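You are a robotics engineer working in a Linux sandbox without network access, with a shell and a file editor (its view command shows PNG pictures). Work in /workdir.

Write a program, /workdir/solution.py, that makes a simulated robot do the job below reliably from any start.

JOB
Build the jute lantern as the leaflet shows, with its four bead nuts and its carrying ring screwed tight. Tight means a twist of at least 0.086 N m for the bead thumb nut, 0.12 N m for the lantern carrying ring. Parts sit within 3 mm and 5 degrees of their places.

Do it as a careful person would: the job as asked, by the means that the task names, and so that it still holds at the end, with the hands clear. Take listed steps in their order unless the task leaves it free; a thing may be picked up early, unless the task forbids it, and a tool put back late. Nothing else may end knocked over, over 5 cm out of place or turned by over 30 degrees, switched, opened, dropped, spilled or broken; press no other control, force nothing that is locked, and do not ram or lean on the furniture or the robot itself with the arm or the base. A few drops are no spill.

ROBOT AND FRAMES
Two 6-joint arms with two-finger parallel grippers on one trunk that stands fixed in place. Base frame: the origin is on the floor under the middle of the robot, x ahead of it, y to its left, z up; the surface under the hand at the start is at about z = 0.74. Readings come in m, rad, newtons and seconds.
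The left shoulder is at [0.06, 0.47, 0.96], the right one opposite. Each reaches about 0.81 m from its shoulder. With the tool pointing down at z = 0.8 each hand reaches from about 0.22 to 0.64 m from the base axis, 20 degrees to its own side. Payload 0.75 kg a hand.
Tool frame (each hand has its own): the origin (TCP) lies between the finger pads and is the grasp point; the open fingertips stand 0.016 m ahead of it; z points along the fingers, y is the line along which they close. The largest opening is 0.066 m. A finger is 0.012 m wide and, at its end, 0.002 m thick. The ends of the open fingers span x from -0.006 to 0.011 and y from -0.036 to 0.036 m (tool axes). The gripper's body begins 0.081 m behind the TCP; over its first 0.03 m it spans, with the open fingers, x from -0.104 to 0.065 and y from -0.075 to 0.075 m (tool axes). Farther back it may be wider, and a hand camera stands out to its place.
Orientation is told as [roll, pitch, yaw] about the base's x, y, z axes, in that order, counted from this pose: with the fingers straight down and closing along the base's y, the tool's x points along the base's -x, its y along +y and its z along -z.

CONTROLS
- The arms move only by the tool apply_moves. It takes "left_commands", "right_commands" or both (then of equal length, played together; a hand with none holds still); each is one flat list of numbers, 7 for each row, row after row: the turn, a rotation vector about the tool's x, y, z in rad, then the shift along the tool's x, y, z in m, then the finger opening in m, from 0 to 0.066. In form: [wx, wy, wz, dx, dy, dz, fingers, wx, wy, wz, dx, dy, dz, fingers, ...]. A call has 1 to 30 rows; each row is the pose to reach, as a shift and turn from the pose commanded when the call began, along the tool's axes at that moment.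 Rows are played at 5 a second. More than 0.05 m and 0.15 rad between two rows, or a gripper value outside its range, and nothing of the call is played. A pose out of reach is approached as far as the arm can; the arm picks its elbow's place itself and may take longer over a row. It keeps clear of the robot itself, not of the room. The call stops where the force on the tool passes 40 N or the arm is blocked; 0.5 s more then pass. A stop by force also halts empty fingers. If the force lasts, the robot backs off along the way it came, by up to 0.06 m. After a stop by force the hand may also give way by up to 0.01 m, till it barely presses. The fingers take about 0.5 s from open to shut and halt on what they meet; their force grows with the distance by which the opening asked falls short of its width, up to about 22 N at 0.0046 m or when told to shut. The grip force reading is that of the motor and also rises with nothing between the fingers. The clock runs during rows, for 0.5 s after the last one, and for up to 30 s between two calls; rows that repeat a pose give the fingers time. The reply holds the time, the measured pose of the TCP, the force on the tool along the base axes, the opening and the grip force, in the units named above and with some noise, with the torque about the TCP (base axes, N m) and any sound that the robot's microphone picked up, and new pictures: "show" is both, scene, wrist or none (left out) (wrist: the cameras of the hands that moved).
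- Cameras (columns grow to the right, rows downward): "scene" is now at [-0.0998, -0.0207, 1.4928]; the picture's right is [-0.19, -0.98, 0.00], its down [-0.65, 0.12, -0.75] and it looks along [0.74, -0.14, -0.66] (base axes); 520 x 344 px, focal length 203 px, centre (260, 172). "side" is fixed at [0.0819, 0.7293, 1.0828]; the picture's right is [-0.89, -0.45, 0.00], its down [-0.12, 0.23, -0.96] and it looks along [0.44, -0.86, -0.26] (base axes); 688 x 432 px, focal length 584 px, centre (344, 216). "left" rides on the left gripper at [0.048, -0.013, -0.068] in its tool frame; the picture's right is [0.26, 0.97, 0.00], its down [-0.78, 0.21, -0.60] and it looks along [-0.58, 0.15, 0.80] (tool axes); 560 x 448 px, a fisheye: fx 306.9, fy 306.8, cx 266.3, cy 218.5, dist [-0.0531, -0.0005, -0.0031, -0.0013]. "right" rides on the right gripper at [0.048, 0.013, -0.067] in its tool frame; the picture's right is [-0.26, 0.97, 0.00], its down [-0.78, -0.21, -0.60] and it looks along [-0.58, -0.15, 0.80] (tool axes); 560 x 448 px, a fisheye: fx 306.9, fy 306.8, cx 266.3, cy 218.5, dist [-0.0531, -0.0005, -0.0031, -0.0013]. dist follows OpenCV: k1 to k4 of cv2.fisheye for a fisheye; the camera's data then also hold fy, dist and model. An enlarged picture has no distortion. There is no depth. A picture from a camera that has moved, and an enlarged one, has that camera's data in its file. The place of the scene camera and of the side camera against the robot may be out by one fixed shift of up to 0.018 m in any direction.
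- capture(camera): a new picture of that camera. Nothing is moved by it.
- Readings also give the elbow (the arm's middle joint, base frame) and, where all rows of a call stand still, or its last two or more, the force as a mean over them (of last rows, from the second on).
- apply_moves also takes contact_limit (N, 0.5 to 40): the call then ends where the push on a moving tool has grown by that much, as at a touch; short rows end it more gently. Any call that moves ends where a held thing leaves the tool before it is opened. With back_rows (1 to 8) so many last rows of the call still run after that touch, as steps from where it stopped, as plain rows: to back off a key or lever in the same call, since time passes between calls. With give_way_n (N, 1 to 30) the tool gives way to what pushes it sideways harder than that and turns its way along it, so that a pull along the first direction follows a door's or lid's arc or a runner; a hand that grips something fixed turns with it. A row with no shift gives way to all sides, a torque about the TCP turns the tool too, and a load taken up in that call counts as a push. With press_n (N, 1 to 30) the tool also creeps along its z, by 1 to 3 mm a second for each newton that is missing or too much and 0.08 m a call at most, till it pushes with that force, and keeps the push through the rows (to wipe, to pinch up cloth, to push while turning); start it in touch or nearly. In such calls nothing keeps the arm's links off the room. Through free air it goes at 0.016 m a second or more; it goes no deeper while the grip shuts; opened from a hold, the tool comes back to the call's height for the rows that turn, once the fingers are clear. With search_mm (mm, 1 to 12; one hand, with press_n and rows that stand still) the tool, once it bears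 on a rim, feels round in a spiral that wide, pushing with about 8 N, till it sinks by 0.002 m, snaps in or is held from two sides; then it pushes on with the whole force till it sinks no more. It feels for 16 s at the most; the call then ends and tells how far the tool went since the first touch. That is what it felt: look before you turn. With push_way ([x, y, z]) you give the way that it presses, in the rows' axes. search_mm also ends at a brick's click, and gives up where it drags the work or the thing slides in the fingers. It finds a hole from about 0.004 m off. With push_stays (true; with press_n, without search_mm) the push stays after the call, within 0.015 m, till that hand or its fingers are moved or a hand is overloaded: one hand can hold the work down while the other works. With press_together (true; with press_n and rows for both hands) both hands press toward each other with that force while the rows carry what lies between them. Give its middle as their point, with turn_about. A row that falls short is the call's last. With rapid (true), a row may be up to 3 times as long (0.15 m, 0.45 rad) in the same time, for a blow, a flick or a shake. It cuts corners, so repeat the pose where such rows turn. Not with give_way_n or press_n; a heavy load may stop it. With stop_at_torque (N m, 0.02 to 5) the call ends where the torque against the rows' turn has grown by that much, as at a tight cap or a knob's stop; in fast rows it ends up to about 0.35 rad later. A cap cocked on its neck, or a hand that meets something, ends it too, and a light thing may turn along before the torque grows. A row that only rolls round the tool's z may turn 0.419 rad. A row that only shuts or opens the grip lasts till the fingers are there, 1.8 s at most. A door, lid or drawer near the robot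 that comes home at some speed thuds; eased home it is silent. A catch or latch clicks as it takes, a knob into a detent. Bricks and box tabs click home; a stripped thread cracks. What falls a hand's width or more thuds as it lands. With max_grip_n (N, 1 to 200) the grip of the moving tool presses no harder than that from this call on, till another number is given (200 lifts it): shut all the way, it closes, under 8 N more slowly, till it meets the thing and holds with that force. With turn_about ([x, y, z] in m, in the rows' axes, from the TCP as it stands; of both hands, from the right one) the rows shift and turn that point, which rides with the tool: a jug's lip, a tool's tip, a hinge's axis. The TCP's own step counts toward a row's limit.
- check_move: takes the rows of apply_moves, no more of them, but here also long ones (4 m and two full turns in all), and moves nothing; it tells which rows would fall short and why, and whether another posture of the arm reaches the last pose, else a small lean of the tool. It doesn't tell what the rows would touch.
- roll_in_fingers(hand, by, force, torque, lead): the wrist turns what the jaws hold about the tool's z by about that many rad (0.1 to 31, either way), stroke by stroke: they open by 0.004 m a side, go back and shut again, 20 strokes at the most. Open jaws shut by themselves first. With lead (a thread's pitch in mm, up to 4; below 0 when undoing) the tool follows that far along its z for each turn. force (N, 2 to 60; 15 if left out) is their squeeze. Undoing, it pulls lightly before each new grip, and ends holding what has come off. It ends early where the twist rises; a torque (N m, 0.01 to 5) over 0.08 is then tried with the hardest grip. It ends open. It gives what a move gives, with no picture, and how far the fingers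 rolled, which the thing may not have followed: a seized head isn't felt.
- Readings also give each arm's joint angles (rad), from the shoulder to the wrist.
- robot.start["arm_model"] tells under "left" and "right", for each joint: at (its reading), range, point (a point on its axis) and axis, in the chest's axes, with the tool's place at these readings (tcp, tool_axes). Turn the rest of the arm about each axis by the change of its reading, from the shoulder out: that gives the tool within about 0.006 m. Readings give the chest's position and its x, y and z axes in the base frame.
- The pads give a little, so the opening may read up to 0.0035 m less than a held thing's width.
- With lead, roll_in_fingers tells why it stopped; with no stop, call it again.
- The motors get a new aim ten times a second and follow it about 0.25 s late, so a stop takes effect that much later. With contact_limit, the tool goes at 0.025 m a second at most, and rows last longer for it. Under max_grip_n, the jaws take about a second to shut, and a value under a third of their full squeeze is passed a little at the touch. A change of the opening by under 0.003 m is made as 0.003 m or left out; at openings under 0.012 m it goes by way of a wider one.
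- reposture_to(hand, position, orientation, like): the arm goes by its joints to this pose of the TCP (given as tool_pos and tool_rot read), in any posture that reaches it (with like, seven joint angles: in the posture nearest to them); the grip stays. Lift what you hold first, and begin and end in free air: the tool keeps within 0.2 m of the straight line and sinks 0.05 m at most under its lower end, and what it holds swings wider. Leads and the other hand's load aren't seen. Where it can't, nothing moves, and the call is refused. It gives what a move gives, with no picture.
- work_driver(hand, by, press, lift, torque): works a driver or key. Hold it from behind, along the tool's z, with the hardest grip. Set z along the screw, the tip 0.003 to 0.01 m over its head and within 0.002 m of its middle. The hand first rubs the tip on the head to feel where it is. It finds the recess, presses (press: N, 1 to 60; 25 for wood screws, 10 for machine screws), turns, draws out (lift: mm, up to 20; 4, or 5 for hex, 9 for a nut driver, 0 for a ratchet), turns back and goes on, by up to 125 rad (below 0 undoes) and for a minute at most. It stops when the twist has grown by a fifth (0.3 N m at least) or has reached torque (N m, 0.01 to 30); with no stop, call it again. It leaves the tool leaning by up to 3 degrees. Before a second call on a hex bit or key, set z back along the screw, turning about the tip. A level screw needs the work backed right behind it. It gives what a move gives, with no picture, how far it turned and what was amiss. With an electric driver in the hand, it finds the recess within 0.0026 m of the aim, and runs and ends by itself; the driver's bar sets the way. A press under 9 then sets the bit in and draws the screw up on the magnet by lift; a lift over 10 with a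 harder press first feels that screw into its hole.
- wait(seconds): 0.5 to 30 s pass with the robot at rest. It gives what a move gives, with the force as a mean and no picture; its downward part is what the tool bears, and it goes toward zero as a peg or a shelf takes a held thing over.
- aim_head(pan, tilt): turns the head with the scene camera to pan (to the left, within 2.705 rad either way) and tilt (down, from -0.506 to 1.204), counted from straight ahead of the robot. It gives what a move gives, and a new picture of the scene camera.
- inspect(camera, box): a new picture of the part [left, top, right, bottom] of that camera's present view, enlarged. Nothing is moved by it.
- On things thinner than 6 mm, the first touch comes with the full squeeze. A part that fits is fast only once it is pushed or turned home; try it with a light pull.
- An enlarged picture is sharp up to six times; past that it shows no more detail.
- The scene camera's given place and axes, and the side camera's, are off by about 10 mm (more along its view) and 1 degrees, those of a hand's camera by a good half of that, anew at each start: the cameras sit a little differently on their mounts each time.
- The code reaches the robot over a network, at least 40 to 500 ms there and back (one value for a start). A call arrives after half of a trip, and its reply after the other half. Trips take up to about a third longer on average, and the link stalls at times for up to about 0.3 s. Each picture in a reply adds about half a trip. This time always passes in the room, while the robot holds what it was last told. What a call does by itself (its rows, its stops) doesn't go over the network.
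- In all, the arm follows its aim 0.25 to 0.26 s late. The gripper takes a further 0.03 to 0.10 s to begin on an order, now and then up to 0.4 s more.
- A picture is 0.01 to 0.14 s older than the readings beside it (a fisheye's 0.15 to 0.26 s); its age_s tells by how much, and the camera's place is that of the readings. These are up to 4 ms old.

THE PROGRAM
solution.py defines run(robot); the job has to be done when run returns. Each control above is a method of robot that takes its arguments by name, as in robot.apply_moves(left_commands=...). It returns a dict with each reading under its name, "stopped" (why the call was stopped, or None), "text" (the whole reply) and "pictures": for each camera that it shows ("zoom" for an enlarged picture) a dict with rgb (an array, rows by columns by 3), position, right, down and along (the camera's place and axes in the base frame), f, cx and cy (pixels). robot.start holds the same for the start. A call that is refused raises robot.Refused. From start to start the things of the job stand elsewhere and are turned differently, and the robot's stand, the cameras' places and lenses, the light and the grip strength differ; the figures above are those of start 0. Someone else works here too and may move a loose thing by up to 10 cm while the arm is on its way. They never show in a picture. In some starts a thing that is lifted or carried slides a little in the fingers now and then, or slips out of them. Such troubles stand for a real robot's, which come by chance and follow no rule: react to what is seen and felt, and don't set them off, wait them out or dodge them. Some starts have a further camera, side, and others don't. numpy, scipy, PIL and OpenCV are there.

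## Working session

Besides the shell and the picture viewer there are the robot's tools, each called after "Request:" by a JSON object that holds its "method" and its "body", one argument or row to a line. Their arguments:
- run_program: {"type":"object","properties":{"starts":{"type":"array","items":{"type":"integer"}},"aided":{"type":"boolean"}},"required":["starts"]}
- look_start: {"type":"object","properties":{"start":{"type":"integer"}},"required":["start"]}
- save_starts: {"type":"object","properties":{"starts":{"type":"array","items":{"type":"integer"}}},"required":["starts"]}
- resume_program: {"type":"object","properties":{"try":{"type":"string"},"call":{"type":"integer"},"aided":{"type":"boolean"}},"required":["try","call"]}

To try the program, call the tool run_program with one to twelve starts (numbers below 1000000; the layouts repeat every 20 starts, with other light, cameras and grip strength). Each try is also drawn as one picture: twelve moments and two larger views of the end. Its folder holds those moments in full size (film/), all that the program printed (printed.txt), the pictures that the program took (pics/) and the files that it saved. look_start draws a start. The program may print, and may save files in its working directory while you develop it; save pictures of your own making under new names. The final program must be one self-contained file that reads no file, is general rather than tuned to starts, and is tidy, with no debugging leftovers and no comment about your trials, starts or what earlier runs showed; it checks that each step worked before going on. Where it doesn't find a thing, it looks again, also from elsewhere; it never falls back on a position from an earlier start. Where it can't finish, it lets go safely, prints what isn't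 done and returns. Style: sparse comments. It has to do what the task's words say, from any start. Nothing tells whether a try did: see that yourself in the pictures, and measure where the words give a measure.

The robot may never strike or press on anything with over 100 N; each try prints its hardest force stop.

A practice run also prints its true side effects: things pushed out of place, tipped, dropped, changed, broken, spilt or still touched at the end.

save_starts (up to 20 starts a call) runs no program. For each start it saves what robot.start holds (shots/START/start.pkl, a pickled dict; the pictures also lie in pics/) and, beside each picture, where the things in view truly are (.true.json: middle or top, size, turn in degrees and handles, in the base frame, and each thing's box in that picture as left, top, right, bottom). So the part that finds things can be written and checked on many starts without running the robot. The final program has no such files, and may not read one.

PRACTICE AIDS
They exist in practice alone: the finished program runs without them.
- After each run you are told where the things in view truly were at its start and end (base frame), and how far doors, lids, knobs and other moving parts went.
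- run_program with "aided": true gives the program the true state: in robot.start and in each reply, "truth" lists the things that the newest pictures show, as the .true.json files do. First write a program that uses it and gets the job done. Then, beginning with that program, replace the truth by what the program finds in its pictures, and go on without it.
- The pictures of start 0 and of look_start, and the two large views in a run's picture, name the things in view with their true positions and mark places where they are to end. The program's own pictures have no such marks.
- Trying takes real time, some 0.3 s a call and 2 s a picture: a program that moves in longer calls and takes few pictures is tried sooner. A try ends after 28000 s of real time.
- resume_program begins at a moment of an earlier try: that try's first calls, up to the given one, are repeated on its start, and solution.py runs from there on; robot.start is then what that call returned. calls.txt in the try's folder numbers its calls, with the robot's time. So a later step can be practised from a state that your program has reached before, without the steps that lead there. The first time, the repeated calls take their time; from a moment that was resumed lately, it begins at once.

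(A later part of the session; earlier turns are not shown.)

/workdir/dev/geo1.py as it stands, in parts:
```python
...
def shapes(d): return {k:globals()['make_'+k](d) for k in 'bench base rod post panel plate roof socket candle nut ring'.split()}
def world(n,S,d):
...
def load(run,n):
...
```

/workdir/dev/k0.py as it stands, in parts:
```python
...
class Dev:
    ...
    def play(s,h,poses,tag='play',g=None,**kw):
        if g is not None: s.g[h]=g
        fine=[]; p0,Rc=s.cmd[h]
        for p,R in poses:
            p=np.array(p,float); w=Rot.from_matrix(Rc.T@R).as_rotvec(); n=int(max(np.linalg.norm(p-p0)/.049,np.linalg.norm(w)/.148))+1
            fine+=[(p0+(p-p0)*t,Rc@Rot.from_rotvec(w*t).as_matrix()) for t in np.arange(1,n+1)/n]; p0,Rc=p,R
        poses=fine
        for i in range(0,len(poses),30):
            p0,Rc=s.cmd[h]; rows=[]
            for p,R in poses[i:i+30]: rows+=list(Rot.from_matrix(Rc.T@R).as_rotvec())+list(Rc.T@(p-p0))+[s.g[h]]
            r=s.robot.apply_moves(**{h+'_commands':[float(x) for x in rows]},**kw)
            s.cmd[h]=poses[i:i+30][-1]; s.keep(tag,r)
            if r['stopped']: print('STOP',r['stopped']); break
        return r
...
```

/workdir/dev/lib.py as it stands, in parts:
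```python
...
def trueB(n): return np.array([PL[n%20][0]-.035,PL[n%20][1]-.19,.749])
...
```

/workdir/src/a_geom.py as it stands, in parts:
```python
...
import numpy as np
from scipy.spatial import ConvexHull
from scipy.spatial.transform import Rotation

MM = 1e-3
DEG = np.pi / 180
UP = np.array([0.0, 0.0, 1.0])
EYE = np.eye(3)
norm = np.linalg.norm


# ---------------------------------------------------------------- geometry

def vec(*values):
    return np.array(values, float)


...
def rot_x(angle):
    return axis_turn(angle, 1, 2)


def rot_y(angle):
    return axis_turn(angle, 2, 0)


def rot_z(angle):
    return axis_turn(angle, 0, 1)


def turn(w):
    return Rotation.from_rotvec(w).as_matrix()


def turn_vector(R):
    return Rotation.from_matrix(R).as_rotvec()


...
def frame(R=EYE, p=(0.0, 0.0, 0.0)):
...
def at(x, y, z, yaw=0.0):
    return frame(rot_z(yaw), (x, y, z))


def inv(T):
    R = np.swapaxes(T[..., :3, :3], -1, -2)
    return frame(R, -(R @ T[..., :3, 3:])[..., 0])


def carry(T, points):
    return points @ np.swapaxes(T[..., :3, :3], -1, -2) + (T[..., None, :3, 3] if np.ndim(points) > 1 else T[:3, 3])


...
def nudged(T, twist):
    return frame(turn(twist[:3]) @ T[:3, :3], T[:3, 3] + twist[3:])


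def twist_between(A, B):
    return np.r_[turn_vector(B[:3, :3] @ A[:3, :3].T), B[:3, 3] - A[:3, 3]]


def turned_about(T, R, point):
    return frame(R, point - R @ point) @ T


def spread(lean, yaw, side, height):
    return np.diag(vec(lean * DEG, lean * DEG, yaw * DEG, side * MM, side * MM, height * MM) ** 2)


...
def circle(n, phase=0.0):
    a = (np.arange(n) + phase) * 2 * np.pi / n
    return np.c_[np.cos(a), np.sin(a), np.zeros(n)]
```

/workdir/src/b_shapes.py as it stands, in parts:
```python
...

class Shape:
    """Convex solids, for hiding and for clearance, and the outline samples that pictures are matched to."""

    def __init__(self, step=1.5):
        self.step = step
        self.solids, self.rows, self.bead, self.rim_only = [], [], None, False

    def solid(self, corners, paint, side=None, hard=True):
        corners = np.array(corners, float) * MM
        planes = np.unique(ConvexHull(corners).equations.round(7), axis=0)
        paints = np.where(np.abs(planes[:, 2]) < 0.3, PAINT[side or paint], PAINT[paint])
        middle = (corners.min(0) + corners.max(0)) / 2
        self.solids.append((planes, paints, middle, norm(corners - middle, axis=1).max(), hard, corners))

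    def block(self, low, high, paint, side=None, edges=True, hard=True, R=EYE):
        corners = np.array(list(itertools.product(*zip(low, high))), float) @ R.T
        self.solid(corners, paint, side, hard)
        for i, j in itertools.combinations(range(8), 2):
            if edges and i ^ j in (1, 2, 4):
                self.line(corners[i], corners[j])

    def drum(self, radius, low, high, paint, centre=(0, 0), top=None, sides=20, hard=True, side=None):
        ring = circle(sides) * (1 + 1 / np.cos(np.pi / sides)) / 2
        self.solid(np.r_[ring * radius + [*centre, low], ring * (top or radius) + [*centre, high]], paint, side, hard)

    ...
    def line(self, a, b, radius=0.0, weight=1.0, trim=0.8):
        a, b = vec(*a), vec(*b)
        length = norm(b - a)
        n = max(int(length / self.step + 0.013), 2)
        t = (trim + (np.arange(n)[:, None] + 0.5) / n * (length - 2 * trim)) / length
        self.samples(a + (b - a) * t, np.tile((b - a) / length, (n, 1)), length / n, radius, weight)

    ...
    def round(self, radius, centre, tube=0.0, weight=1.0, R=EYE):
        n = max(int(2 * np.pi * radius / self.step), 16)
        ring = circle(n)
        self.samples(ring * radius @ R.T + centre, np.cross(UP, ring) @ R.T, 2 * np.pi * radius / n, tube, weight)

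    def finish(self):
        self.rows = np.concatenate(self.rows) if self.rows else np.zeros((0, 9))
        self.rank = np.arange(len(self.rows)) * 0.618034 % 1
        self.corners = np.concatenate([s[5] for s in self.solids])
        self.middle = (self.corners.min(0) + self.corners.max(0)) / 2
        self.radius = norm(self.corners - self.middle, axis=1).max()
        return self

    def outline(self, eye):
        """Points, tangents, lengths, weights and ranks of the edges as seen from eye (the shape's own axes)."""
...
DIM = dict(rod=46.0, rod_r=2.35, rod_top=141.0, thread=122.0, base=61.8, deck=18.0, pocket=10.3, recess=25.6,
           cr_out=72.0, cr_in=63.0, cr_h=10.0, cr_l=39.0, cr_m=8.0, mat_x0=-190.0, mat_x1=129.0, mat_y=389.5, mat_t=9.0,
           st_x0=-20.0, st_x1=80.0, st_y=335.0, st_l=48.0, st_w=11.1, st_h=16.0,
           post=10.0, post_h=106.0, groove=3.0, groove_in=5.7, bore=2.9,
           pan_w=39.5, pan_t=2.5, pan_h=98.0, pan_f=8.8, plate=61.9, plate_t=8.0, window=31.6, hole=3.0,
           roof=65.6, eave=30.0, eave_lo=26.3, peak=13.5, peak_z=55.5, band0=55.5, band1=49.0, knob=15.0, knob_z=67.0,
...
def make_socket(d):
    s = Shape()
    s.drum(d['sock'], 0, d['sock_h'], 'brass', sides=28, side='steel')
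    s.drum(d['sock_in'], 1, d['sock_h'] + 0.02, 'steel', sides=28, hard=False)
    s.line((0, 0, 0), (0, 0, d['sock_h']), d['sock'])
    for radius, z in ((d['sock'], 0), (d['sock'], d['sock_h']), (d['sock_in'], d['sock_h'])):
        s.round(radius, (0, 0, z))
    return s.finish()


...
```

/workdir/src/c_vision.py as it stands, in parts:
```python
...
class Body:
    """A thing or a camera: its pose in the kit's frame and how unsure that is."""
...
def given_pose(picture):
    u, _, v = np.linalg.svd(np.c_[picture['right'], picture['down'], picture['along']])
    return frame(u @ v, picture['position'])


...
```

```bash
cd /workdir; cat dev/err1.py dev/err2.py dev/err3.py; cat solution.py; ls start0/pics pics | head -60
```

```text
exec(open('/workdir/dev/lib.py').read())
from scipy.optimize import least_squares
d,Ws,Cs=pickle.load(open('/workdir/dev/geo2.pkl','rb'))
def chain(s,q,tool=.2):
    A=rot_z(s*q[0]); P0=vec(.06,-s*.47,.96); R1=A@rot_y(q[1]); P1=P0+R1@[.06,0,.3]; R2=R1@rot_y(q[2]); P2=P1+R2@[0,0,.3]
    R3=R2@rot_z(s*q[3]); R4=R3@rot_y(q[4]); R5=R4@rot_z(s*q[5]); P3=P2+R5[:,2]*tool
    ax=[s*UP,A[:,1],A[:,1],s*R2[:,2],R3[:,1],s*R4[:,2]]; pts=[P0,P0,P1,P2,P2,P2]
    m=[(.9,P0+(P1-P0)*.7,1),(.32+.41,P1+(P2-P1)*.65,2),(.9,P2+R5[:,2]*.075,5)]
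    tau=np.array([sum(np.cross(p-pts[j],[0,0,-9.81*mm])@ax[j] for mm,p,k in m if k>=j) for j in range(6)])
    return frame(R5,P3),tau
data={}
for (run,n),C in zip((('005_start17',17),('005_start4',4)),Cs):
    L=pickle.load(open(f'/workdir/runs/{run}/log.pkl','rb')); i=0
    for tag,e in L:
        for c,p in e['pics'].items():
            if c!='zoom':
                T=shifted(C[i],trueB(n)+[.004,0,0]*np.array(0)); i+=1
                if c!='scene':
                    s=1 if c=='right' else -1; q=e['q'][c]; F,tau=chain(s,q)
                    data.setdefault((n,c),[]).append((s,q,inv(frame(e['meas'][c][1],e['meas'][c][0]))@given_pose(p),T,tau,twist_between(F,frame(e['meas'][c][1],e['meas'][c][0])),e['cmd'][c]))
                else: print('scene',twist_between(given_pose(p),T)/np.r_[[DEG]*3,[MM]*3])
U=np.r_[[DEG]*3,[MM]*3]
for key,rows in data.items():
    print(key,len(rows),'fk-vs-read',np.abs([r[5]/U for r in rows]).max(0))
    def res(x,mode,raw=False):
        out=[]
        for s,q,M,T,tau,_,_ in rows:
            dq=x[:6]*DEG
            if mode>0: dq=dq+x[18:24]*DEG*tau/[1,8,3,.3,.4,1]
            if mode>1: dq=dq+x[24:30]*DEG*np.tanh(tau/.05)
            F=frame(turn(x[12:15]*DEG*.1),x[15:18]*MM)@chain(s,q+dq)[0]@M@frame(turn(x[6:9]*DEG),x[9:12]*MM)
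            out.append(twist_between(F,T)/U)
        out=np.array(out)
        return out if raw else np.r_[(out/[.1,.1,.1,.4,.4,.4]).ravel(),x/np.r_[[2]*6,[1]*3,[5]*3,[1]*3,[3]*3,[1]*12]]
    for mode in range(3):
        x=least_squares(res,np.zeros(30),args=(mode,)).x
        print(mode,'rms',np.sqrt((res(x,mode,True)**2).mean(0)),'off',x[:6],'mount',x[6:12],'base',x[12:18],'flex',x[18:24],'bl',x[24:30])
    print(np.c_[res(x,2,True),[r[4] for r in rows]])
exec(open('/workdir/dev/err1.py').read().split("U=np.r_")[0].replace("else: print('scene'","else: ('scene'"))
sys.path.insert(0,'/workdir/dev'); import k0
U=np.r_[[DEG]*3,[MM]*3]
L=pickle.load(open('/workdir/runs/005_start17/log.pkl','rb'))
for tag,e in L[20:30]:
    q=e['q']['right']; print(tag,e['right_joint angles'] if 'right_joint angles' in e else '',e.get('right_tool_pos'),e.get('right_tool_rot'),(q-k0.ik('right',*e['meas']['right']))*1000, e.get('chest position'))
names=dict(off=(6,2),mr=(3,1),mt=(3,6),br=(3,.1),bt=(3,3),flex=(6,1),gain=(6,1),len=(4,2),dirn=(6,.3),cos=(6,1))
def model(s,q,M,tau,dirn,P):
    dq=P['off']*DEG+P['flex']*DEG*tau/[1,8,3,.3,.4,1]+P['gain']*DEG*(q-[.6,.6,1.3,0,1,0])+P['dirn']*DEG*dirn+P['cos']*DEG*np.cos(q)
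    q=q+dq; l=P['len']*MM
    A=rot_z(s*q[0]); P0=vec(.06,-s*.47,.96); R1=A@rot_y(q[1]); P1=P0+R1@[.06,0,.3+l[0]]; R2=R1@rot_y(q[2]); P2=P1+R2@[0,l[2],.3+l[1]]
    R5=R2@rot_z(s*q[3])@rot_y(q[4])@rot_z(s*q[5])
    return frame(turn(P['br']*DEG),P['bt']*MM)@frame(R5,P2+R5[:,2]*.2)@M@frame(turn(P['mr']*DEG),P['mt']*MM)
for use in(['off','mr','mt','br','bt'],['flex'],['gain'],['len'],['dirn'],['cos'],['gain','flex','len']):
  use=list(dict.fromkeys(['off','mr','mt','br','bt']+use)); print(use)
  for key,rows in data.items():
    h=key[1]; Mn=np.mean([r[2] for r in rows],0); R=[]; prev=np.zeros(6)
    for s,q,M,T,tau,tw,cmd in rows:
        Tm=nudged(chain(s,q)[0],tw)@M@np.linalg.inv(Mn); qq=k0.ik(h,Tm[:3,3],Tm[:3,:3]); R.append((s,qq,Mn,tau,np.sign(qq-prev),T)); prev=qq
    def un(x):
        P={k:np.zeros(n) for k,(n,s) in names.items()}; i=0
        for k in use: P[k]=x[i:i+names[k][0]]*names[k][1]; i+=names[k][0]
        return P
    def res(x,raw=False):
        P=un(x); out=np.array([twist_between(model(*r[:5],P),r[5])/U for r in R])
        return out if raw else np.r_[(out/[.1,.1,.1,.4,.4,.4]).ravel(),x]
    x=least_squares(res,np.zeros(sum(names[k][0] for k in use))).x
    print(key,'rms',np.sqrt((res(x,True)**2).mean(0)),*[f'{k} {un(x)[k]}' for k in (use[5:] or use)])
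exec(open('/workdir/dev/err1.py').read().split("data={}")[0])
sys.path.insert(0,'/workdir/dev'); import k0
U=np.r_[[DEG]*3,[MM]*3]
Cs=pickle.load(open('/workdir/dev/geo4.pkl','rb'))[2]; data={}
for (run,n),C in zip((('006_start30',30),('006_start38',38)),Cs):
    L=pickle.load(open(f'/workdir/runs/{run}/log.pkl','rb')); i=0; prev={}; dirn={}
    for tag,e in L:
        for h in('left','right'):
            q=k0.ik(h,*e['cmd'][h])
            if h in prev and np.abs(q-prev[h]).max()>.01: dirn[h]=np.sign(q-prev[h])
            prev[h]=q
        for c,p in e['pics'].items():
            if c!='zoom':
                T=shifted(C[i],trueB(n)); i+=1
                if c!='scene':
                    s=1 if c=='right' else -1; q=k0.ik(c,*e['meas'][c])
                    data.setdefault((n,c),[]).append((s,q,inv(frame(e['meas'][c][1],e['meas'][c][0]))@given_pose(p),chain(s,q)[1],dirn[c],T))
names=dict(off=(6,2),mr=(3,1),mt=(3,6),br=(3,.1),bt=(3,3),flex=(6,1),gain=(6,1),len=(4,2),dirn=(6,.3),cos=(6,1),sgn=(6,.5),tw=(4,.3),foc=(1,1))
def model(s,q,M,tau,dirn,P):
    dq=P['off']*DEG+P['flex']*DEG*tau/[1,8,3,.3,.4,1]+P['gain']*DEG*(q-[.6,.6,1.3,0,1,0])+P['dirn']*DEG*dirn+P['cos']*DEG*np.cos(q)+P['sgn']*DEG*np.tanh(tau/.03)
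    q=q+dq; l=P['len']*MM; t=P['tw']*DEG
    A=rot_z(s*q[0])@rot_x(t[0]); P0=vec(.06,-s*.47,.96); R1=A@rot_y(q[1]); P1=P0+R1@[.06,0,.3+l[0]]; R2=R1@rot_y(q[2])@rot_x(t[1]); P2=P1+R2@[0,l[2],.3+l[1]]
    R5=R2@rot_z(s*q[3])@rot_x(t[2])@rot_y(q[4])@rot_x(t[3])@rot_z(s*q[5])
    return frame(turn(P['br']*DEG),P['bt']*MM)@frame(R5,P2+R5[:,2]*.2)@M@frame(turn(P['mr']*DEG),P['mt']*MM)
if __name__=='__main__':
 for use in(['off','mr','mt','br','bt'],['flex'],['gain'],['len'],['dirn'],['sgn'],['tw'],['dirn','flex','sgn']):
  use=list(dict.fromkeys(['off','mr','mt','br','bt']+use)); print(use)
  for key,R in data.items():
    Mn=np.mean([r[2] for r in R],0)
    def un(x):
        P={k:np.zeros(n) for k,(n,s) in names.items()}; i=0
        for k in use: P[k]=x[i:i+names[k][0]]*names[k][1]; i+=names[k][0]
        return P
    def res(x,raw=False):
        P=un(x); out=np.array([twist_between(model(*r[:2],Mn,*r[3:5],P),r[5])/U for r in R])
        return out if raw else np.r_[(out/[.1,.1,.1,.4,.4,.4]).ravel(),x]
    x=least_squares(res,np.zeros(sum(names[k][0] for k in use)),loss='soft_l1').x
    print(key,'mad',np.median(np.abs(res(x,True)),0)*1.48,*[f'{k} {un(x)[k]}' for k in (use[5:] or use)])
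import sys; sys.path.insert(0,'/workdir/dev')
from k0 import *
import json,glob
def truth(n):
    seen={}
    for f in glob.glob(f'/workdir/shots/{n%20}/pics/*.true.json'):
        for t in json.load(open(f))['things']: seen[(t['name'],tuple(t['centre']))]=t
    return [seen[k] for k in sorted(seen)]
def run(robot):
    D=Dev(robot)
    try: go(D,robot)
    finally: D.save()
def go(D,robot):
    h='right'; n=startno(); B=trueB(n)
    sync(D,'left',[0.28,0.45,1.05],R0); sync(D,'right',[0.28,-0.4,1.05],R0)
    rng=np.random.default_rng(n)
    if n in(20,21):
        p,R=([0.5,-0.1,1.0],pose(0.5,0.7)) if n==20 else ([0.42,-0.15,.98],pose(0.0,0.25))
        q0=ik(h,p,R); D.jmove(h,q0-.06); D.jmove(h,q0,tag=('arr',q0))
        for i in range(3): D.play(h,[fk(h,q0)],tag=('hold',q0))
        for i in range(1,21): D.play(h,[fk(h,q0+i*.001)],tag=('fine',q0+i*.001))
        A=np.array([1,4,2,1.5,1.5,1.5])*1e-3; q1=q0+.02
        for i in range(1,15): D.play(h,[fk(h,q1-i*A)],tag=('rev',q1-i*A))
        q1=q1-14*A
        for i in range(1,21): D.play(h,[fk(h,q1-i*.001)],tag=('fine-',q1-i*.001))
        q1=q1-.02
        for i in range(1,15): D.play(h,[fk(h,q1+i*A)],tag=('rev+',q1+i*A))
        A=np.array([4,18,9,5,6,6])*1e-3
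        for mode in range(2):
            for k in range(8):
                q=q0+rng.uniform(-.005,.005,6)
                seq=[[1.5,1.5,0,-1.3,-1.3,0,1.1,1.1,0,-1,-1,0,.8,.8,0],[2,0,-1.8,0,1.6,0,-1.4,0,1.3,0,-1.2,0,1.1,0,-1,0,.9,0,-.8,0]][mode]
                D.play(h,[fk(h,q+a*A) for a in seq],tag=('dith',q))
        for k in range(10):
            D.jmove(h,q0+rng.uniform(-.03,.03,6)-.08); D.play(h,[fk(h,q0-a*.03) for a in(1,.75,.5,.25,.1,0,0)],tag=('rep',q0))
        # press on the mat
        p=B+[-.13,0,.80]; p[1]=-.045 if n==20 else -.04; R=pose(0.7,.5 if n==20 else .2)
        D.g[h]=0; D.jmove(h,ik(h,p+[0,0,.15],R)); D.line(h,p,R)
        for i in range(1,30):
            c=p-[0,0,.002*i]; r=D.play(h,[(c,R)],tag=('press',ik(h,c,R)))
            if abs(r[h+'_ft_force'][2])>20 or r['stopped']: break
        D.line(h,p+[0,0,.1],R)
    else:
        pic=D.keep('head',robot.aim_head(pan=float(np.arctan2(B[1],B[0]+.1)),tilt=0.86))['pictures']['scene']
        T=truth(n); pos=lambda k:[np.array(t['centre']) for t in T if t['name'].endswith(k)]
        def look(h,X,yaw,el,dist,w):
            s=1 if h=='right' else -1
            d=np.array([np.cos(yaw)*np.cos(el),np.sin(yaw)*np.cos(el),-np.sin(el)]); R=pose(yaw,np.pi/2-el-.95)
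            p=X-d*dist-R@[.048,s*.013,-.068]; q=ik(h,p,R)
            if np.linalg.norm(fk(h,q)[0]-p)>1e-3 or q[2]<.3 or np.abs(q[[3,5]]).max()>2.9 or q[4]>2.1 or q[4]<.2 or p[2]<.92 or p[0]>B[0]+.06: return False
            D.jmove(h,q); D.play(h,[D.cmd[h]]); pic=D.cap(h); u=np.clip(fish(pic,X),[100,60],[460,388])
            if w: D.zoom(h,[u[0]-w,u[1]-w,u[0]+w,u[1]+w])
            return True
        for h,s in(('right',1),('left',-1)):
            k=0
            while k<22:
                X=B+[rng.uniform(-.1,.05),rng.uniform(-.2,.1)*s,.78]
                k+=look(h,X,s*rng.uniform(-1.2,2.2),rng.uniform(.2,1.1),rng.uniform(.2,.35),0)
            for X in pos('candle' if s>0 else 'socket')+[x for x in pos('nut') if (B[1]-x[1])*s>0][:1]+([B+[-.046,-.046,.885]] if s>0 else []):
                k=0
                for t in range(300):
                    k+=look(h,X,s*rng.uniform(-1.2,2.2),rng.uniform(.1,1.1),rng.uniform(.13,.32),47)
                    if k==3: break
            D.jmove(h,ik(h,[0.28,-s*0.45,1.05],R0))
    print('robot',D.last['time_s'],len(D.LOG))
    D.save()
pics:

start0/pics:
000_left.json
000_left.png
000_right.json
000_right.png
000_scene.json
000_scene.png
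000_side.json
000_side.png
```

View /workdir/start0/pics/000_scene.png

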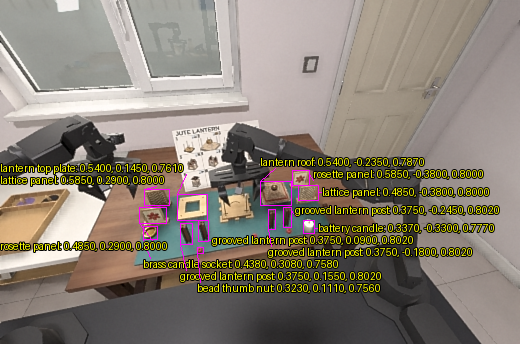

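View /workdir/start0/pics/000_side.png

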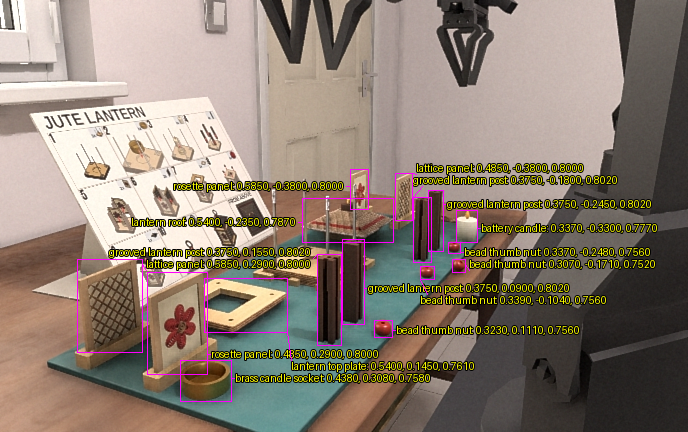

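```bash
cd /workdir; cat > /tmp/f.py <<'E'
import sys,pickle,numpy as np
sys.path.insert(0,'/workdir/dev'); import k0
np.set_printoptions(precision=1,suppress=True,linewidth=200)
for run in('007_start20',):
    L=pickle.load(open(f'runs/{run}/log.pkl','rb')); q0=None; pt=0
    for tag,e in L:
        if isinstance(tag,tuple) and tag[0] in('arr','hold','fine','rev','fine-'):
            q=k0.ik('right',*e['meas']['right'])
            if q0 is None: q0=tag[1]; print(q0)
            print(tag[0],(tag[1]-q0)[[0,1,2]]*1e3,(q-q0)*1e3,round(e['time_s']-pt,2)); pt=e['time_s']
E
python3 /tmp/f.py | head -62; python3 - <<'E'
import pickle
st=pickle.load(open('/workdir/shots/0/start.pkl','rb'))
print([k for k in st]); print({k:(v if k!='rgb' else v.shape) for k,v in st['pictures']['scene'].items()})
E
```

```text
[ 0.8  0.3  1.5 -0.3  0.7  0.4]
arr [0. 0. 0.] [ -2.7   4.3   2.2 -10.3  -6.2   6.3] 11.0
hold [0. 0. 0.] [ -1.9   5.5   4.3 -11.5  -5.1  10. ] 0.8
hold [0. 0. 0.] [ -1.9   5.5   4.3 -11.5  -5.1  10. ] 0.9
hold [0. 0. 0.] [ -1.9   5.5   4.3 -11.5  -5.1  10. ] 0.9
fine [1. 1. 1.] [-0.7  5.7  5.3 -9.9 -5.7 11.3] 0.9
fine [2. 2. 2.] [ 1.3  7.   8.2 -7.3 -1.  11.5] 1.0
fine [3. 3. 3.] [ 0.5  6.8  8.8  6.8 -3.  -1.7] 0.9
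fine [4. 4. 4.] [ 0.8  8.5  9.1  7.2  4.6 -1.4] 0.9
fine [5. 5. 5.] [ 1.4 11.1  8.3  6.4  5.   0.7] 0.8
fine [6. 6. 6.] [ 2.6 11.7  8.1  5.2  5.   2.7] 0.9
fine [7. 7. 7.] [ 3.2 12.2  8.6  8.6  4.1  3.8] 0.8
fine [8. 8. 8.] [ 4.1 12.9 10.3 12.1  9.3  2.2] 0.9
fine [9. 9. 9.] [ 6.9 13.  12.   6.6  7.9 10.6] 0.9
fine [10. 10. 10.] [ 6.8 13.1 13.1  6.1  8.9 11. ] 0.8
fine [11. 11. 11.] [ 7.5 14.2 15.3  8.1  8.2 12.9] 0.9
fine [12. 12. 12.] [ 8.7 14.5 15.   8.4 10.3 13.7] 0.8
fine [13. 13. 13.] [ 9.1 16.7 14.5  8.7 10.5 14. ] 0.9
fine [14. 14. 14.] [11.  16.8 19.5  8.1 10.8 20. ] 1.0
fine [15. 15. 15.] [10.4 17.1 19.9 13.2 10.8 16.5] 0.9
fine [16. 16. 16.] [11.3 20.6 20.1 17.9 14.3 10.3] 0.8
fine [17. 17. 17.] [13.2 24.9 18.7 17.7 21.2 11.6] 0.9
fine [18. 18. 18.] [14.2 25.2 19.9 15.5 20.2 15.2] 0.8
fine [19. 19. 19.] [15.1 25.1 19.2 24.4 22.8 14.7] 0.9
fine [20. 20. 20.] [15.3 24.9 19.8 24.2 22.4 15.1] 0.9
rev [19. 16. 18.] [15.3 24.9 19.8 24.2 22.4 15.1] 0.8
rev [18. 12. 16.] [15.6 25.  19.8 16.6 22.4 18.7] 0.9
rev [17.  8. 14.] [15.7 25.1 19.6 19.4 21.7 12.6] 0.9
rev [16.  4. 12.] [15.  24.7 19.9 16.2 21.6 12.1] 0.8
rev [15.  0. 10.] [15.7 24.9 20.4 10.6 14.8 14.6] 1.1
rev [14. -4.  8.] [15.3 25.3 19.8 10.7 16.2 15. ] 0.9
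rev [13. -8.  6.] [13.2 25.6 19.8 11.1  6.9 12.2] 1.0
rev [ 12. -12.   4.] [13.  25.9 17.5 12.2  9.8  8.5] 0.9
rev [ 11. -16.   2.] [11.7 24.5 17.9 11.   8.   5. ] 0.9
rev [ 10. -20.   0.] [11.6 25.4 14.3  3.5  8.5  6.3] 0.8
rev [  9. -24.  -2.] [11.3 22.4 10.7  4.1  9.8  4.6] 0.9
rev [  8. -28.  -4.] [ 8.7 17.8  9.7  7.7  9.3  0.4] 0.9
rev [  7. -32.  -6.] [ 9.1 14.5  6.4  4.6  9.4  3.7] 0.8
rev [  6. -36.  -8.] [8.5 9.  5.7 4.7 8.4 2.9] 0.9
fine- [  5. -37.  -9.] [7.9 8.5 0.2 0.8 8.1 3.8] 0.9
fine- [  4. -38. -10.] [ 7.6  7.  -0.3 -4.7  7.2  2.1] 0.8
fine- [  3. -39. -11.] [ 5.1  3.1 -0.6 -4.2  0.6  1.5] 0.9
fine- [  2. -40. -12.] [ 3.   2.   1.5 -5.5 -0.1  1. ] 0.8
fine- [  1. -41. -13.] [ 0.2  3.1 -3.4  2.  -0.2 -9.1] 0.9
fine- [  0. -42. -14.] [ 1.6  0.1 -4.4 -7.8  1.1 -6.3] 0.9
fine- [ -1. -43. -15.] [ 0.2 -0.1 -4.1 -6.5  0.6 -8.4] 0.8
fine- [ -2. -44. -16.] [ 0.4 -0.9 -2.2 -8.2 -2.2 -6.7] 0.9
fine- [ -3. -45. -17.] [-1.2 -1.2 -3.4 -8.3 -6.1 -6.5] 0.9
fine- [ -4. -46. -18.] [-3.9 -3.6 -3.4 -7.4 -8.2 -9.6] 0.9
fine- [ -5. -47. -19.] [ -3.7  -4.7  -2.5 -14.8  -7.2  -8.9] 0.8
fine- [ -6. -48. -20.] [ -3.3  -4.3  -6.4 -15.2  -5.6  -8.8] 0.9
fine- [ -7. -49. -21.] [ -5.2  -5.4  -6.2 -13.3  -7.3 -10.4] 0.8
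fine- [ -8. -50. -22.] [ -5.6 -12.   -4.7 -17.2 -10.7  -6.8] 0.9
fine- [ -9. -51. -23.] [ -8.1 -11.3  -7.5 -14.   -9.4 -11.6] 0.8
fine- [-10. -52. -24.] [ -9.2 -11.7  -7.4 -15.  -10.  -16.1] 0.9
fine- [-11. -53. -25.] [ -9.8 -11.7 -10.2 -18.3 -10.4 -13.6] 0.9
fine- [-12. -54. -26.] [-10.9 -13.8  -9.3 -15.6 -17.5 -17.3] 0.9
fine- [-13. -55. -27.] [-11.1 -14.1  -9.  -18.7 -18.9 -15.6] 0.8
fine- [-14. -56. -28.] [-11.4 -16.7 -10.  -21.4 -17.7 -15.8] 0.9
['stopped', 'text', 'time_s', 'left_tool_pos', 'left_tool_rot', 'left_ft_force', 'left_moment', 'left_finger_gap', 'left_finger_force', 'left_joint angles', 'left_elbow', 'right_tool_pos', 'right_tool_rot', 'right_ft_force', 'right_moment', 'right_finger_gap', 'right_finger_force', 'right_joint angles', 'right_elbow', 'chest position', 'chest axes', 'head pan, tilt', 'pictures', 'arm_model']
{'position': array([-0.0998, -0.0207,  1.4928]), 'right': array([-0.1885, -0.9821,  0.    ]), 'down': array([-0.6459,  0.124 , -0.7533]), 'along': array([ 0.7398, -0.142 , -0.6577]), 'f': 203.0, 'cx': 260.0, 'cy': 172.0, 'age_s': 0.125, 'rgb': (344, 520, 3)}
```

```bash
cd /workdir; python3 - <<'E'
import re
p='src/a_geom.py'; s=open(p).read()
s=s.replace('''def turn_vector(R):
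    return Rotation.from_matrix(R).as_rotvec()
''','''def turn_vector(R):
    return Rotation.from_matrix(R.reshape(-1, 3, 3)).as_rotvec().reshape(R.shape[:-1])
''')
s=s.replace('''    return np.r_[turn_vector(B[:3, :3] @ A[:3, :3].T), B[:3, 3] - A[:3, 3]]
''','''    return np.concatenate([turn_vector(B[..., :3, :3] @ np.swapaxes(A[..., :3, :3], -1, -2)), (B - A)[..., :3, 3]], -1)


def between(A, B, shares):
    twist = np.outer(shares, twist_between(A, B))
    return frame(turn(twist[:, :3]) @ A[:3, :3], A[:3, 3] + twist[:, 3:])
''')
s=s.replace('''    return frame(R, point - R @ point) @ T''','''    return frame(R, point - R @ point) @ T''')
s=s.replace('''from scipy.spatial import ConvexHull
''','''from scipy.sparse.csgraph import dijkstra
from scipy.spatial import ConvexHull
''')
s=s.replace('''norm = np.linalg.norm
''','''norm = np.linalg.norm


class Trouble(Exception):
    """A step did not work out."""
''')
open(p,'w').write(s)

p='src/b_shapes.py'; s=open(p).read()
s=s.replace('''        self.radius = norm(self.corners - self.middle, axis=1).max()
        return self
''','''        self.radius = norm(self.corners - self.middle, axis=1).max()
        self.spheres = packed(self.corners.min(0) / MM, self.corners.max(0) / MM, max(self.radius / MM / 8, 5)) * MM
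        return self
''')
s=s.replace('''class Shape:''','''def packed(low, high, radius):
    """Spheres (x, y, z, r) that line a box."""
    inset = np.minimum(0.7 * radius, (vec(*high) - low) / 2)
    axes = [np.linspace(a, b, int(np.ceil((b - a) / (1.3 * radius))) + 1) for a, b in zip(low + inset, high - inset)]
    return vec(*[(*p, radius) for p in itertools.product(*axes) if any(x in (a[0], a[-1]) for x, a in zip(p, axes))])


class Shape:''')
s=s.replace('''    s.drum(d['sock'], 0, d['sock_h'], 'brass', sides=28, side='steel')
''','''    s.drum(d['sock'], 0, d['sock_h'], 'brass', sides=28, side='steel', hard=False)
    s.drum(d['sock_in'], 0.1, d['sock_floor'], 'steel', sides=12)
    spokes = circle(16)
    for k in range(16):
        s.solid([spokes[j] * r + UP * z for j in (k - 1, k) for r in (d['sock_in'] + 0.2, d['sock'] - 0.2)
                 for z in (0.1, d['sock_h'] - 0.1)], 'steel')
''')
s+='''

FINGER_BOXES = [((-27, 5, -58), (27, 28, -34)), ((-20, 5, -73), (20, 28, -58))]


def palm_boxes(side):
    return [((-22, -75, -97), (22, 75, -70), 9), ((-40, -25, -125), (22, 25, -97), 11),
            ((22, side * 14.5 - 11, -100), (65, side * 14.5 + 11, -80), 8), ((44, side * 14.5 - 10, -80), (64, side * 14.5 + 10, -66), 6),
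            ((-107, -24, -129), (-40, 24, -81), 14), ((-28, -28, -220), (28, 28, -125), 22)]


def finger_section(back, side):
    x0, x1, y0, y1 = -1.05 - 0.347 * back, 8.8 + 0.204 * back, 0.095 * back, 1.6 + 0.436 * back
    return vec(*[(x, side * y, 16 - back) for x, y in ((x0, y0), (x1, y0), (x1, y1), (x0, y1))])


def make_finger(side):
    """Its origin is where the tool point lies when the fingers are shut."""
    s = Shape()
    s.rim_only = True
    tip = finger_section(0, side)
    s.solid(np.r_[tip, finger_section(50, side)], 'robot')
    for k in range(4):
        s.line(tip[k], finger_section(36, side)[k], trim=0.01)
        s.line(tip[k], tip[k - 1], trim=0.2)
    for low, high in FINGER_BOXES:
        s.block(vec(*low) * [1, side, 1], vec(*high) * [1, side, 1], 'robot', edges=False)
    return s.finish()


def make_blocks(boxes):
    s = Shape()
    for low, high, *_ in boxes:
        s.block(low, high, 'robot', edges=False)
    return s.finish()


def hand_spheres(side):
    """Rows of x, y, z, radius and how the sphere follows the opening."""
    rows = [np.insert(packed(*box) + [0, 0, 0, 2], 4, 0, 1) for box in palm_boxes(side)]
    for way in (1, -1):
        for back in (0, 2.5, 5, 8, 11, 14, 18, 22, 26, 31, 37, 43, 50):
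            corners = finger_section(back, way)
            points = np.r_[corners, (corners[[0, 2]] + corners[[1, 3]]) / 2]
            rows.append(np.c_[points, np.full((6, 2), [0.02 * back, way * 500])])
        rows += [np.insert(packed(*box, 8) * [1, way, 1, 1], 4, way * 500, 1) for box in FINGER_BOXES]
    return np.concatenate(rows) * MM


def clearance(spheres, things, cap):
    """For each set of spheres, its least distance from the things, up to cap."""
    x, y, z, r = np.ascontiguousarray(spheres.reshape(-1, 4).T)
    gaps, reach = np.full(len(x), cap), r + cap
    bottom = z - reach
    for thing in things:
        corners = carry(thing.T, thing.shape.corners)
        low, high = corners.min(0), corners.max(0)
        some = np.flatnonzero(bottom < high[2])
        for k, values in ((1, y), (0, x)):
            some = some[np.abs(values[some] - (low[k] + high[k]) / 2) < (high[k] - low[k]) / 2 + reach[some]]
        if not len(some):
            continue
        local = (np.c_[x[some], y[some], z[some]] - thing.p) @ thing.T[:3, :3]
        for planes, _, middle, radius, hard, _ in thing.shape.solids:
            if hard:
                few = np.flatnonzero(np.sum((local - middle) ** 2, 1) < (radius + reach[some]) ** 2)
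                outside = (planes[:, :3] @ local[few].T + planes[:, 3:]).max(0) - r[some[few]]
                gaps[some[few]] = np.minimum(gaps[some[few]], outside)
    return gaps.reshape(spheres.shape[:-1]).min(-1)
'''
open(p,'w').write(s)
E
cat > src/d_arm.py <<'E'

# ---------------------------------------------------------------- the arms

SHOULDER, UPPER_ARM, FOREARM, TOOL = vec(0.06, -0.47, 0.96), vec(0.0597, 0, 0.3), 0.3, 0.1997
JOINT_LOW, JOINT_HIGH = vec(-2.6, -1.6, 0.42, -2.9, 0.15, -2.95), vec(2.6, 1.18, 2.9, 2.9, 2.12, 2.95)
LEVERS = vec(0.75, 0.75, 0.5, 0.25, 0.25, 0.2)
TOOL_DOWN = np.diag([-1.0, 1.0, -1.0])
OPEN = 0.066
# Spread of the joints' zero points, of the arm's footing and of the tool's seat, which the cameras then measure.
ARM_DOUBT = np.r_[vec(1, 1, 1, 2.5, 2.5, 2.5, 0.8, 0.8, 1.5) * DEG, [15 * MM] * 3, [0.5 * DEG] * 3, [1.2 * MM] * 3]


def pointing(heading, tilt, lean=0.0):
    """Tool axes with the fingers tilted from straight down toward the heading and closing across it."""
    return rot_z(heading) @ rot_x(lean) @ rot_y(np.pi - tilt)


def links(side, q):
    """Frames of the upper arm, the forearm and the tool in the robot's frame."""
    q = np.moveaxis(q, -1, 0)
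    upper = frame(rot_z(side * q[0]) @ rot_y(q[1]), SHOULDER * [1, side, 1])
    fore = upper @ frame(rot_y(q[2]) @ rot_z(side * q[3]), UPPER_ARM)
    R = rot_y(q[4]) @ rot_z(side * q[5])
    return upper, fore, fore @ frame(R, UP * FOREARM + R[..., 2] * TOOL)


def joints_at(side, T):
    x, y, z = np.moveaxis(T[..., :3, 3] - TOOL * T[..., :3, 2] - SHOULDER * [1, side, 1], -1, 0)
    upper, crook, heading = norm(UPPER_ARM), np.arctan2(UPPER_ARM[0], UPPER_ARM[2]), np.arctan2(y, x)
    bend = np.arccos(np.clip((x * x + y * y + z * z - upper ** 2 - FOREARM ** 2) / (2 * upper * FOREARM), -1, 1))
    rise = np.arctan2(np.hypot(x, y), z) - np.arctan2(FOREARM * np.sin(bend), upper + FOREARM * np.cos(bend))
    M = rot_y(-rise - bend) @ rot_z(-heading) @ T[..., :3, :3]
    return np.stack([side * heading, rise - crook, bend + crook, side * np.arctan2(M[..., 1, 2], M[..., 0, 2]),
                     np.arccos(np.clip(M[..., 2, 2], -1, 1)), side * np.arctan2(M[..., 2, 1], -M[..., 2, 0])], -1)


def leeway(q):
    """How far the joints are from their nearest limit; below zero where the pose is out of reach."""
    return np.minimum(q - JOINT_LOW, JOINT_HIGH - q).min(-1)


def resampled(path, step):
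    """The joint path in rows no longer than step (metres at the hand)."""
    lengths = np.r_[0, np.cumsum(norm(np.diff(path, axis=0) * LEVERS, axis=1))]
    marks = np.linspace(0, lengths[-1], int(lengths[-1] / step) + 2)
    return np.stack([np.interp(marks, lengths, column) for column in np.transpose(path)], 1)


class Arm:
    def __init__(self, robot, name):
        self.robot, self.name, self.side = robot, name, 1 if name == 'right' else -1
        self.footing, self.errors, self.doubt, self.sights = frame(), np.zeros(18), np.diag(ARM_DOUBT ** 2), []
        self.base, self.seat, self.lag = frame(), frame(), np.zeros((3, 6))
        self.held, self.grip, self.gap = None, None, OPEN
        self.read(robot.start)
        self.command = self.q
        self.given_mount = inv(links(self.side, self.q)[2]) @ given_pose(robot.start['pictures'][name])
        self.mount = Body(name, self.given_mount, cov=spread(0.7, 0.7, 4.5, 6))
        self.spheres = hand_spheres(self.side)
        self.shapes = [make_finger(1), make_finger(-1), make_blocks(palm_boxes(self.side)),
                       make_blocks([((-30, -30, -25), (30, 30, 300))]), make_blocks([((-30, -35, 0), (85, 35, 330))])]

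    def read(self, reply):
        R = Rotation.from_euler('xyz', reply[self.name + '_tool_rot']).as_matrix() @ TOOL_DOWN
        self.q = joints_at(self.side, frame(R, reply[self.name + '_tool_pos']))
        self.opening = reply[self.name + '_finger_gap']
        if self.held:
            self.held.T = self.hand() @ self.grip

    def frames(self, q):
        upper, fore, tool = links(self.side, q + self.errors[:6])
        return self.base @ upper, self.base @ fore, self.base @ tool @ self.seat

    def hand(self, q=None):
        return self.frames(self.q if q is None else q)[2]

    def solve(self, T):
        return joints_at(self.side, inv(self.base) @ T @ inv(self.seat)) - self.errors[:6]

    def bodies(self, q=None, gap=None):
        upper, fore, hand = self.frames(self.q if q is None else q)
        half = (self.opening if gap is None else gap) / 2
        poses = [hand @ at(0, half, 0), hand @ at(0, -half, 0), hand, fore, upper]
        return [Body(self.name, T, shape) for T, shape in zip(poses, self.shapes)]

    def hull(self, q, gap, load=None):
        """Spheres that cover the forearm, the hand and its load at each of these joint angles."""
        _, fore, hand = self.frames(q)
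        rows = self.spheres if load is None else np.r_[self.spheres, np.insert(load, 4, 0, 1)]
        points = carry(hand, rows[:, :3]) + (hand[:, :3, 1] * np.reshape(gap, (-1, 1)))[:, None] * rows[:, 4:]
        points = np.concatenate([points, carry(fore, np.outer(np.linspace(0, FOREARM, 9), UP))], 1)
        return np.concatenate([points, np.broadcast_to(np.r_[rows[:, 3], [0.045] * 9][:, None], (*points.shape[:2], 1))], 2)

    def load(self):
        if self.held:
            return np.c_[carry(self.grip, self.held.shape.spheres[:, :3]), self.held.shape.spheres[:, 3]]

    def take(self, part):
        self.held, self.grip = part, inv(self.hand()) @ part.T

    def camera_at(self, errors, q):
        base, seat = nudged(frame(), errors[6:12]) @ self.footing, nudged(frame(), errors[12:])
        return base @ links(self.side, q + errors[:6])[2] @ seat @ self.mount.T

    def sensitivity(self, q):
        now = self.camera_at(self.errors, q)
        return now, np.stack([twist_between(now, self.camera_at(self.errors + step, q)) for step in np.eye(18) * 1e-5], -1) / 1e-5

    def camera(self):
        T, J = self.sensitivity(self.q)
        return Body(self.name, T, cov=J @ self.doubt @ J.T + spread(0.12, 0.12, 0.6, 0.6))

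    def calibrate(self):
        """Fits the arm's errors to where its camera was seen to be, trusting recent and nearby sights most."""
        if self.sights:
            q, seen, cov = (np.array(column) for column in zip(*self.sights[-60:]))
            remote = np.minimum(norm((q - q[-1]) * LEVERS, axis=1) / 0.1 + 0.15 * np.arange(len(q))[::-1], 1)
            weights = np.linalg.inv(2 * cov + spread(0.1, 0.1, 0.5, 0.5) * (0.01 + remote ** 2)[:, None, None])
            for _ in range(4):
                now, J = self.sensitivity(q)
                miss = twist_between(now, seen)
                W = weights / (1 + np.einsum('ni,nij,nj->n', miss, weights, miss) / 200)[:, None, None]
                self.doubt = np.linalg.inv(np.einsum('nia,nij,njb->ab', J, W, J) + np.diag(ARM_DOUBT ** -2))
                self.errors = self.errors + self.doubt @ (np.einsum('nia,nij,nj->a', J, W, miss) - self.errors / ARM_DOUBT ** 2)
        self.base, self.seat = nudged(frame(), self.errors[6:12]) @ self.footing, nudged(frame(), self.errors[12:])

    def trail(self, q, way):
        """By how much friction and weight keep each joint off its command when it moves this way (-1, 0 or 1)."""
        weight = 2.35e-3 * (6.8 * np.sin(q[1] + 0.2) + 4.05 * np.sin(q[1] + q[2]) + 0.3)
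        middle = vec(-0.7e-3, 6.5e-3 + weight, 7e-3, 0, 1.5e-3, 0)
        half = vec(2.7e-3, 3.5e-3 + abs(weight), 7e-3, 3e-3, 4.5e-3, 3e-3)
        low, high = middle - half + self.lag[1], middle + half + self.lag[-1]
        return (low + high) / 2 - way * (high - low) / 2

    def send(self, commands, gap):
        poses = links(self.side, np.r_[[self.command], commands])[2]
        steps = twist_between(poses[:-1], poses[1:])
        counts = np.maximum(norm(steps[:, :3], axis=1) / 0.145, norm(steps[:, 3:], axis=1) / 0.048).astype(int) + 1
        commands = np.concatenate([np.linspace(a, b, n + 1)[1:] for a, b, n in zip([self.command, *commands], commands, counts)])
        for first in range(0, len(commands), 30):
            some = commands[first:first + 30]
            poses = inv(links(self.side, self.command)[2]) @ links(self.side, some)[2]
            rows = np.c_[turn_vector(poses[:, :3, :3]), poses[:, :3, 3], np.full(len(some), gap)]
            reply = self.robot.apply_moves(**{self.name + '_commands': rows.ravel().tolist()})
            self.command, self.gap = some[-1], gap
            self.read(reply)
            if reply['stopped']:
                self.command = self.q - self.trail(self.q, np.zeros(6))
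                raise Trouble(f'the {self.name} arm was stopped: {reply["stopped"]}')

    def play(self, path, free=True, rest=0):
        """Runs through the joint path, commanding each joint ahead by what its friction holds it back."""
        steps = np.diff(np.r_[[self.q], path], axis=0)
        moving = np.abs(steps).sum(0) > vec(0.3, 0.3, 0.5, 1.5, 1.2, 1.5) * 1e-3
        ways = np.sign(steps) * moving
        commands = [q - self.trail(q, way) for q, way in zip(path, ways)]
        self.send(np.array([self.q - self.trail(self.q, 0.7 * ways[0])] + commands + commands[-1:] * rest), self.gap)
        if free:
            for j, way in enumerate(ways[-1].astype(int)):
                if way and np.all(ways[-3:, j] == way):
                    miss = np.clip(self.q[j] - path[-1][j], -6e-3, 6e-3)
                    self.lag[way, j] = np.clip(self.lag[way, j] + 0.3 * miss, -0.015, 0.015)

    def set_gap(self, gap, rest=0):
        self.send(np.array([self.command] * (1 + rest)), float(np.clip(gap, 0, OPEN)))

    def sync(self, q):
        """Goes there by the joints, which also makes the commanded pose known."""
        T = links(self.side, q)[2]
        reply = self.robot.reposture_to(hand=self.name, position=T[:3, 3].tolist(), like=np.insert(q, 2, 0).tolist(),
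                                        orientation=Rotation.from_matrix(T[:3, :3] @ TOOL_DOWN).as_euler('xyz').tolist())
        self.command = q
        self.read(reply)
E
cat > /tmp/t.py <<'E'
exec(open('/workdir/dev/lib.py').read())
class R: start=pickle.load(open('/workdir/shots/0/start.pkl','rb'))
a=Arm(R,'right'); print(a.q,len(a.spheres), a.given_mount)
q=a.q+np.random.randn(500,6)*.1
t=time.time(); h=a.hull(q,0.03); print(time.time()-t,h.shape)
exec(open('/workdir/dev/geo1.py').read().split("if __name__")[0].split('\n',1)[1])
S=shapes(DIM); W=world(0,S,DIM); print({k:len(v.spheres) for k,v in S.items()})
a.footing=at(*-trueB(0)); a.calibrate()
q=a.solve(frame(pointing(np.random.rand(500),np.random.rand(500)),np.random.rand(500,3)*.2-[.2,.2,0]))
t=time.time(); h=a.hull(q,0.03); c=clearance(h,W,.02); print(time.time()-t,(c>0).mean(),(leeway(q)>0).mean())
print(np.abs(a.solve(a.hand(q))-q)[leeway(q)>0].max())
print(R.start['arm_model']['right'])
E
python3 /tmp/t.py
```

```text
[ 1.07  0.43  0.97 -0.    1.75  1.07] 576 [[-0.26 -0.78 -0.58  0.05]
 [ 0.97 -0.2  -0.15  0.01]
 [ 0.   -0.6   0.8  -0.07]
 [ 0.    0.    0.    1.  ]]
0.07494211196899414 (500, 585, 4)
{'bench': 72, 'base': 162, 'rod': 13, 'post': 98, 'panel': 80, 'plate': 162, 'roof': 258, 'socket': 156, 'candle': 212, 'nut': 44, 'ring': 144}
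0.22937393188476562 0.648 0.904
3.552713678800501e-15
{'at': [1.07408, 0.42551, 0.0, 0.9732, -0.00157, 1.75632, 1.07373], 'range': [[-3.05433, 3.05433], [-1.81514, 1.22173], [0.0, 0.0], [0.03491, 3.10669], [-3.05433, 3.05433], [-1.8326, 2.19911], [-3.05433, 3.05433]], 'point': [[0.06, -0.47, -0.048], [0.06, -0.47, 0.0], [0.06, -0.47, 0.0], [0.1449, -0.3134, 0.2487], [0.2388, -0.1402, 0.2829], [0.2857, -0.0536, 0.3], [0.2852, -0.0549, 0.1953]], 'axis': [[0.0, 0.0, 1.0], [-0.8791, 0.4766, 0.0], [0.0, 0.0, 0.0], [-0.8791, 0.4766, 0.0], [0.4695, 0.8662, 0.1712], [-0.879, 0.4768, -0.0016], [-0.005, -0.0126, -0.9999]], 'slides': [False, False, False, False, False, False, False], 'tcp': [0.2848, -0.0561, 0.1003], 'tool_axes': [[-1.0, 0.0008, 0.0042], [0.0007, 0.9999, -0.0126], [-0.0043, -0.0126, -0.9999]]}
```

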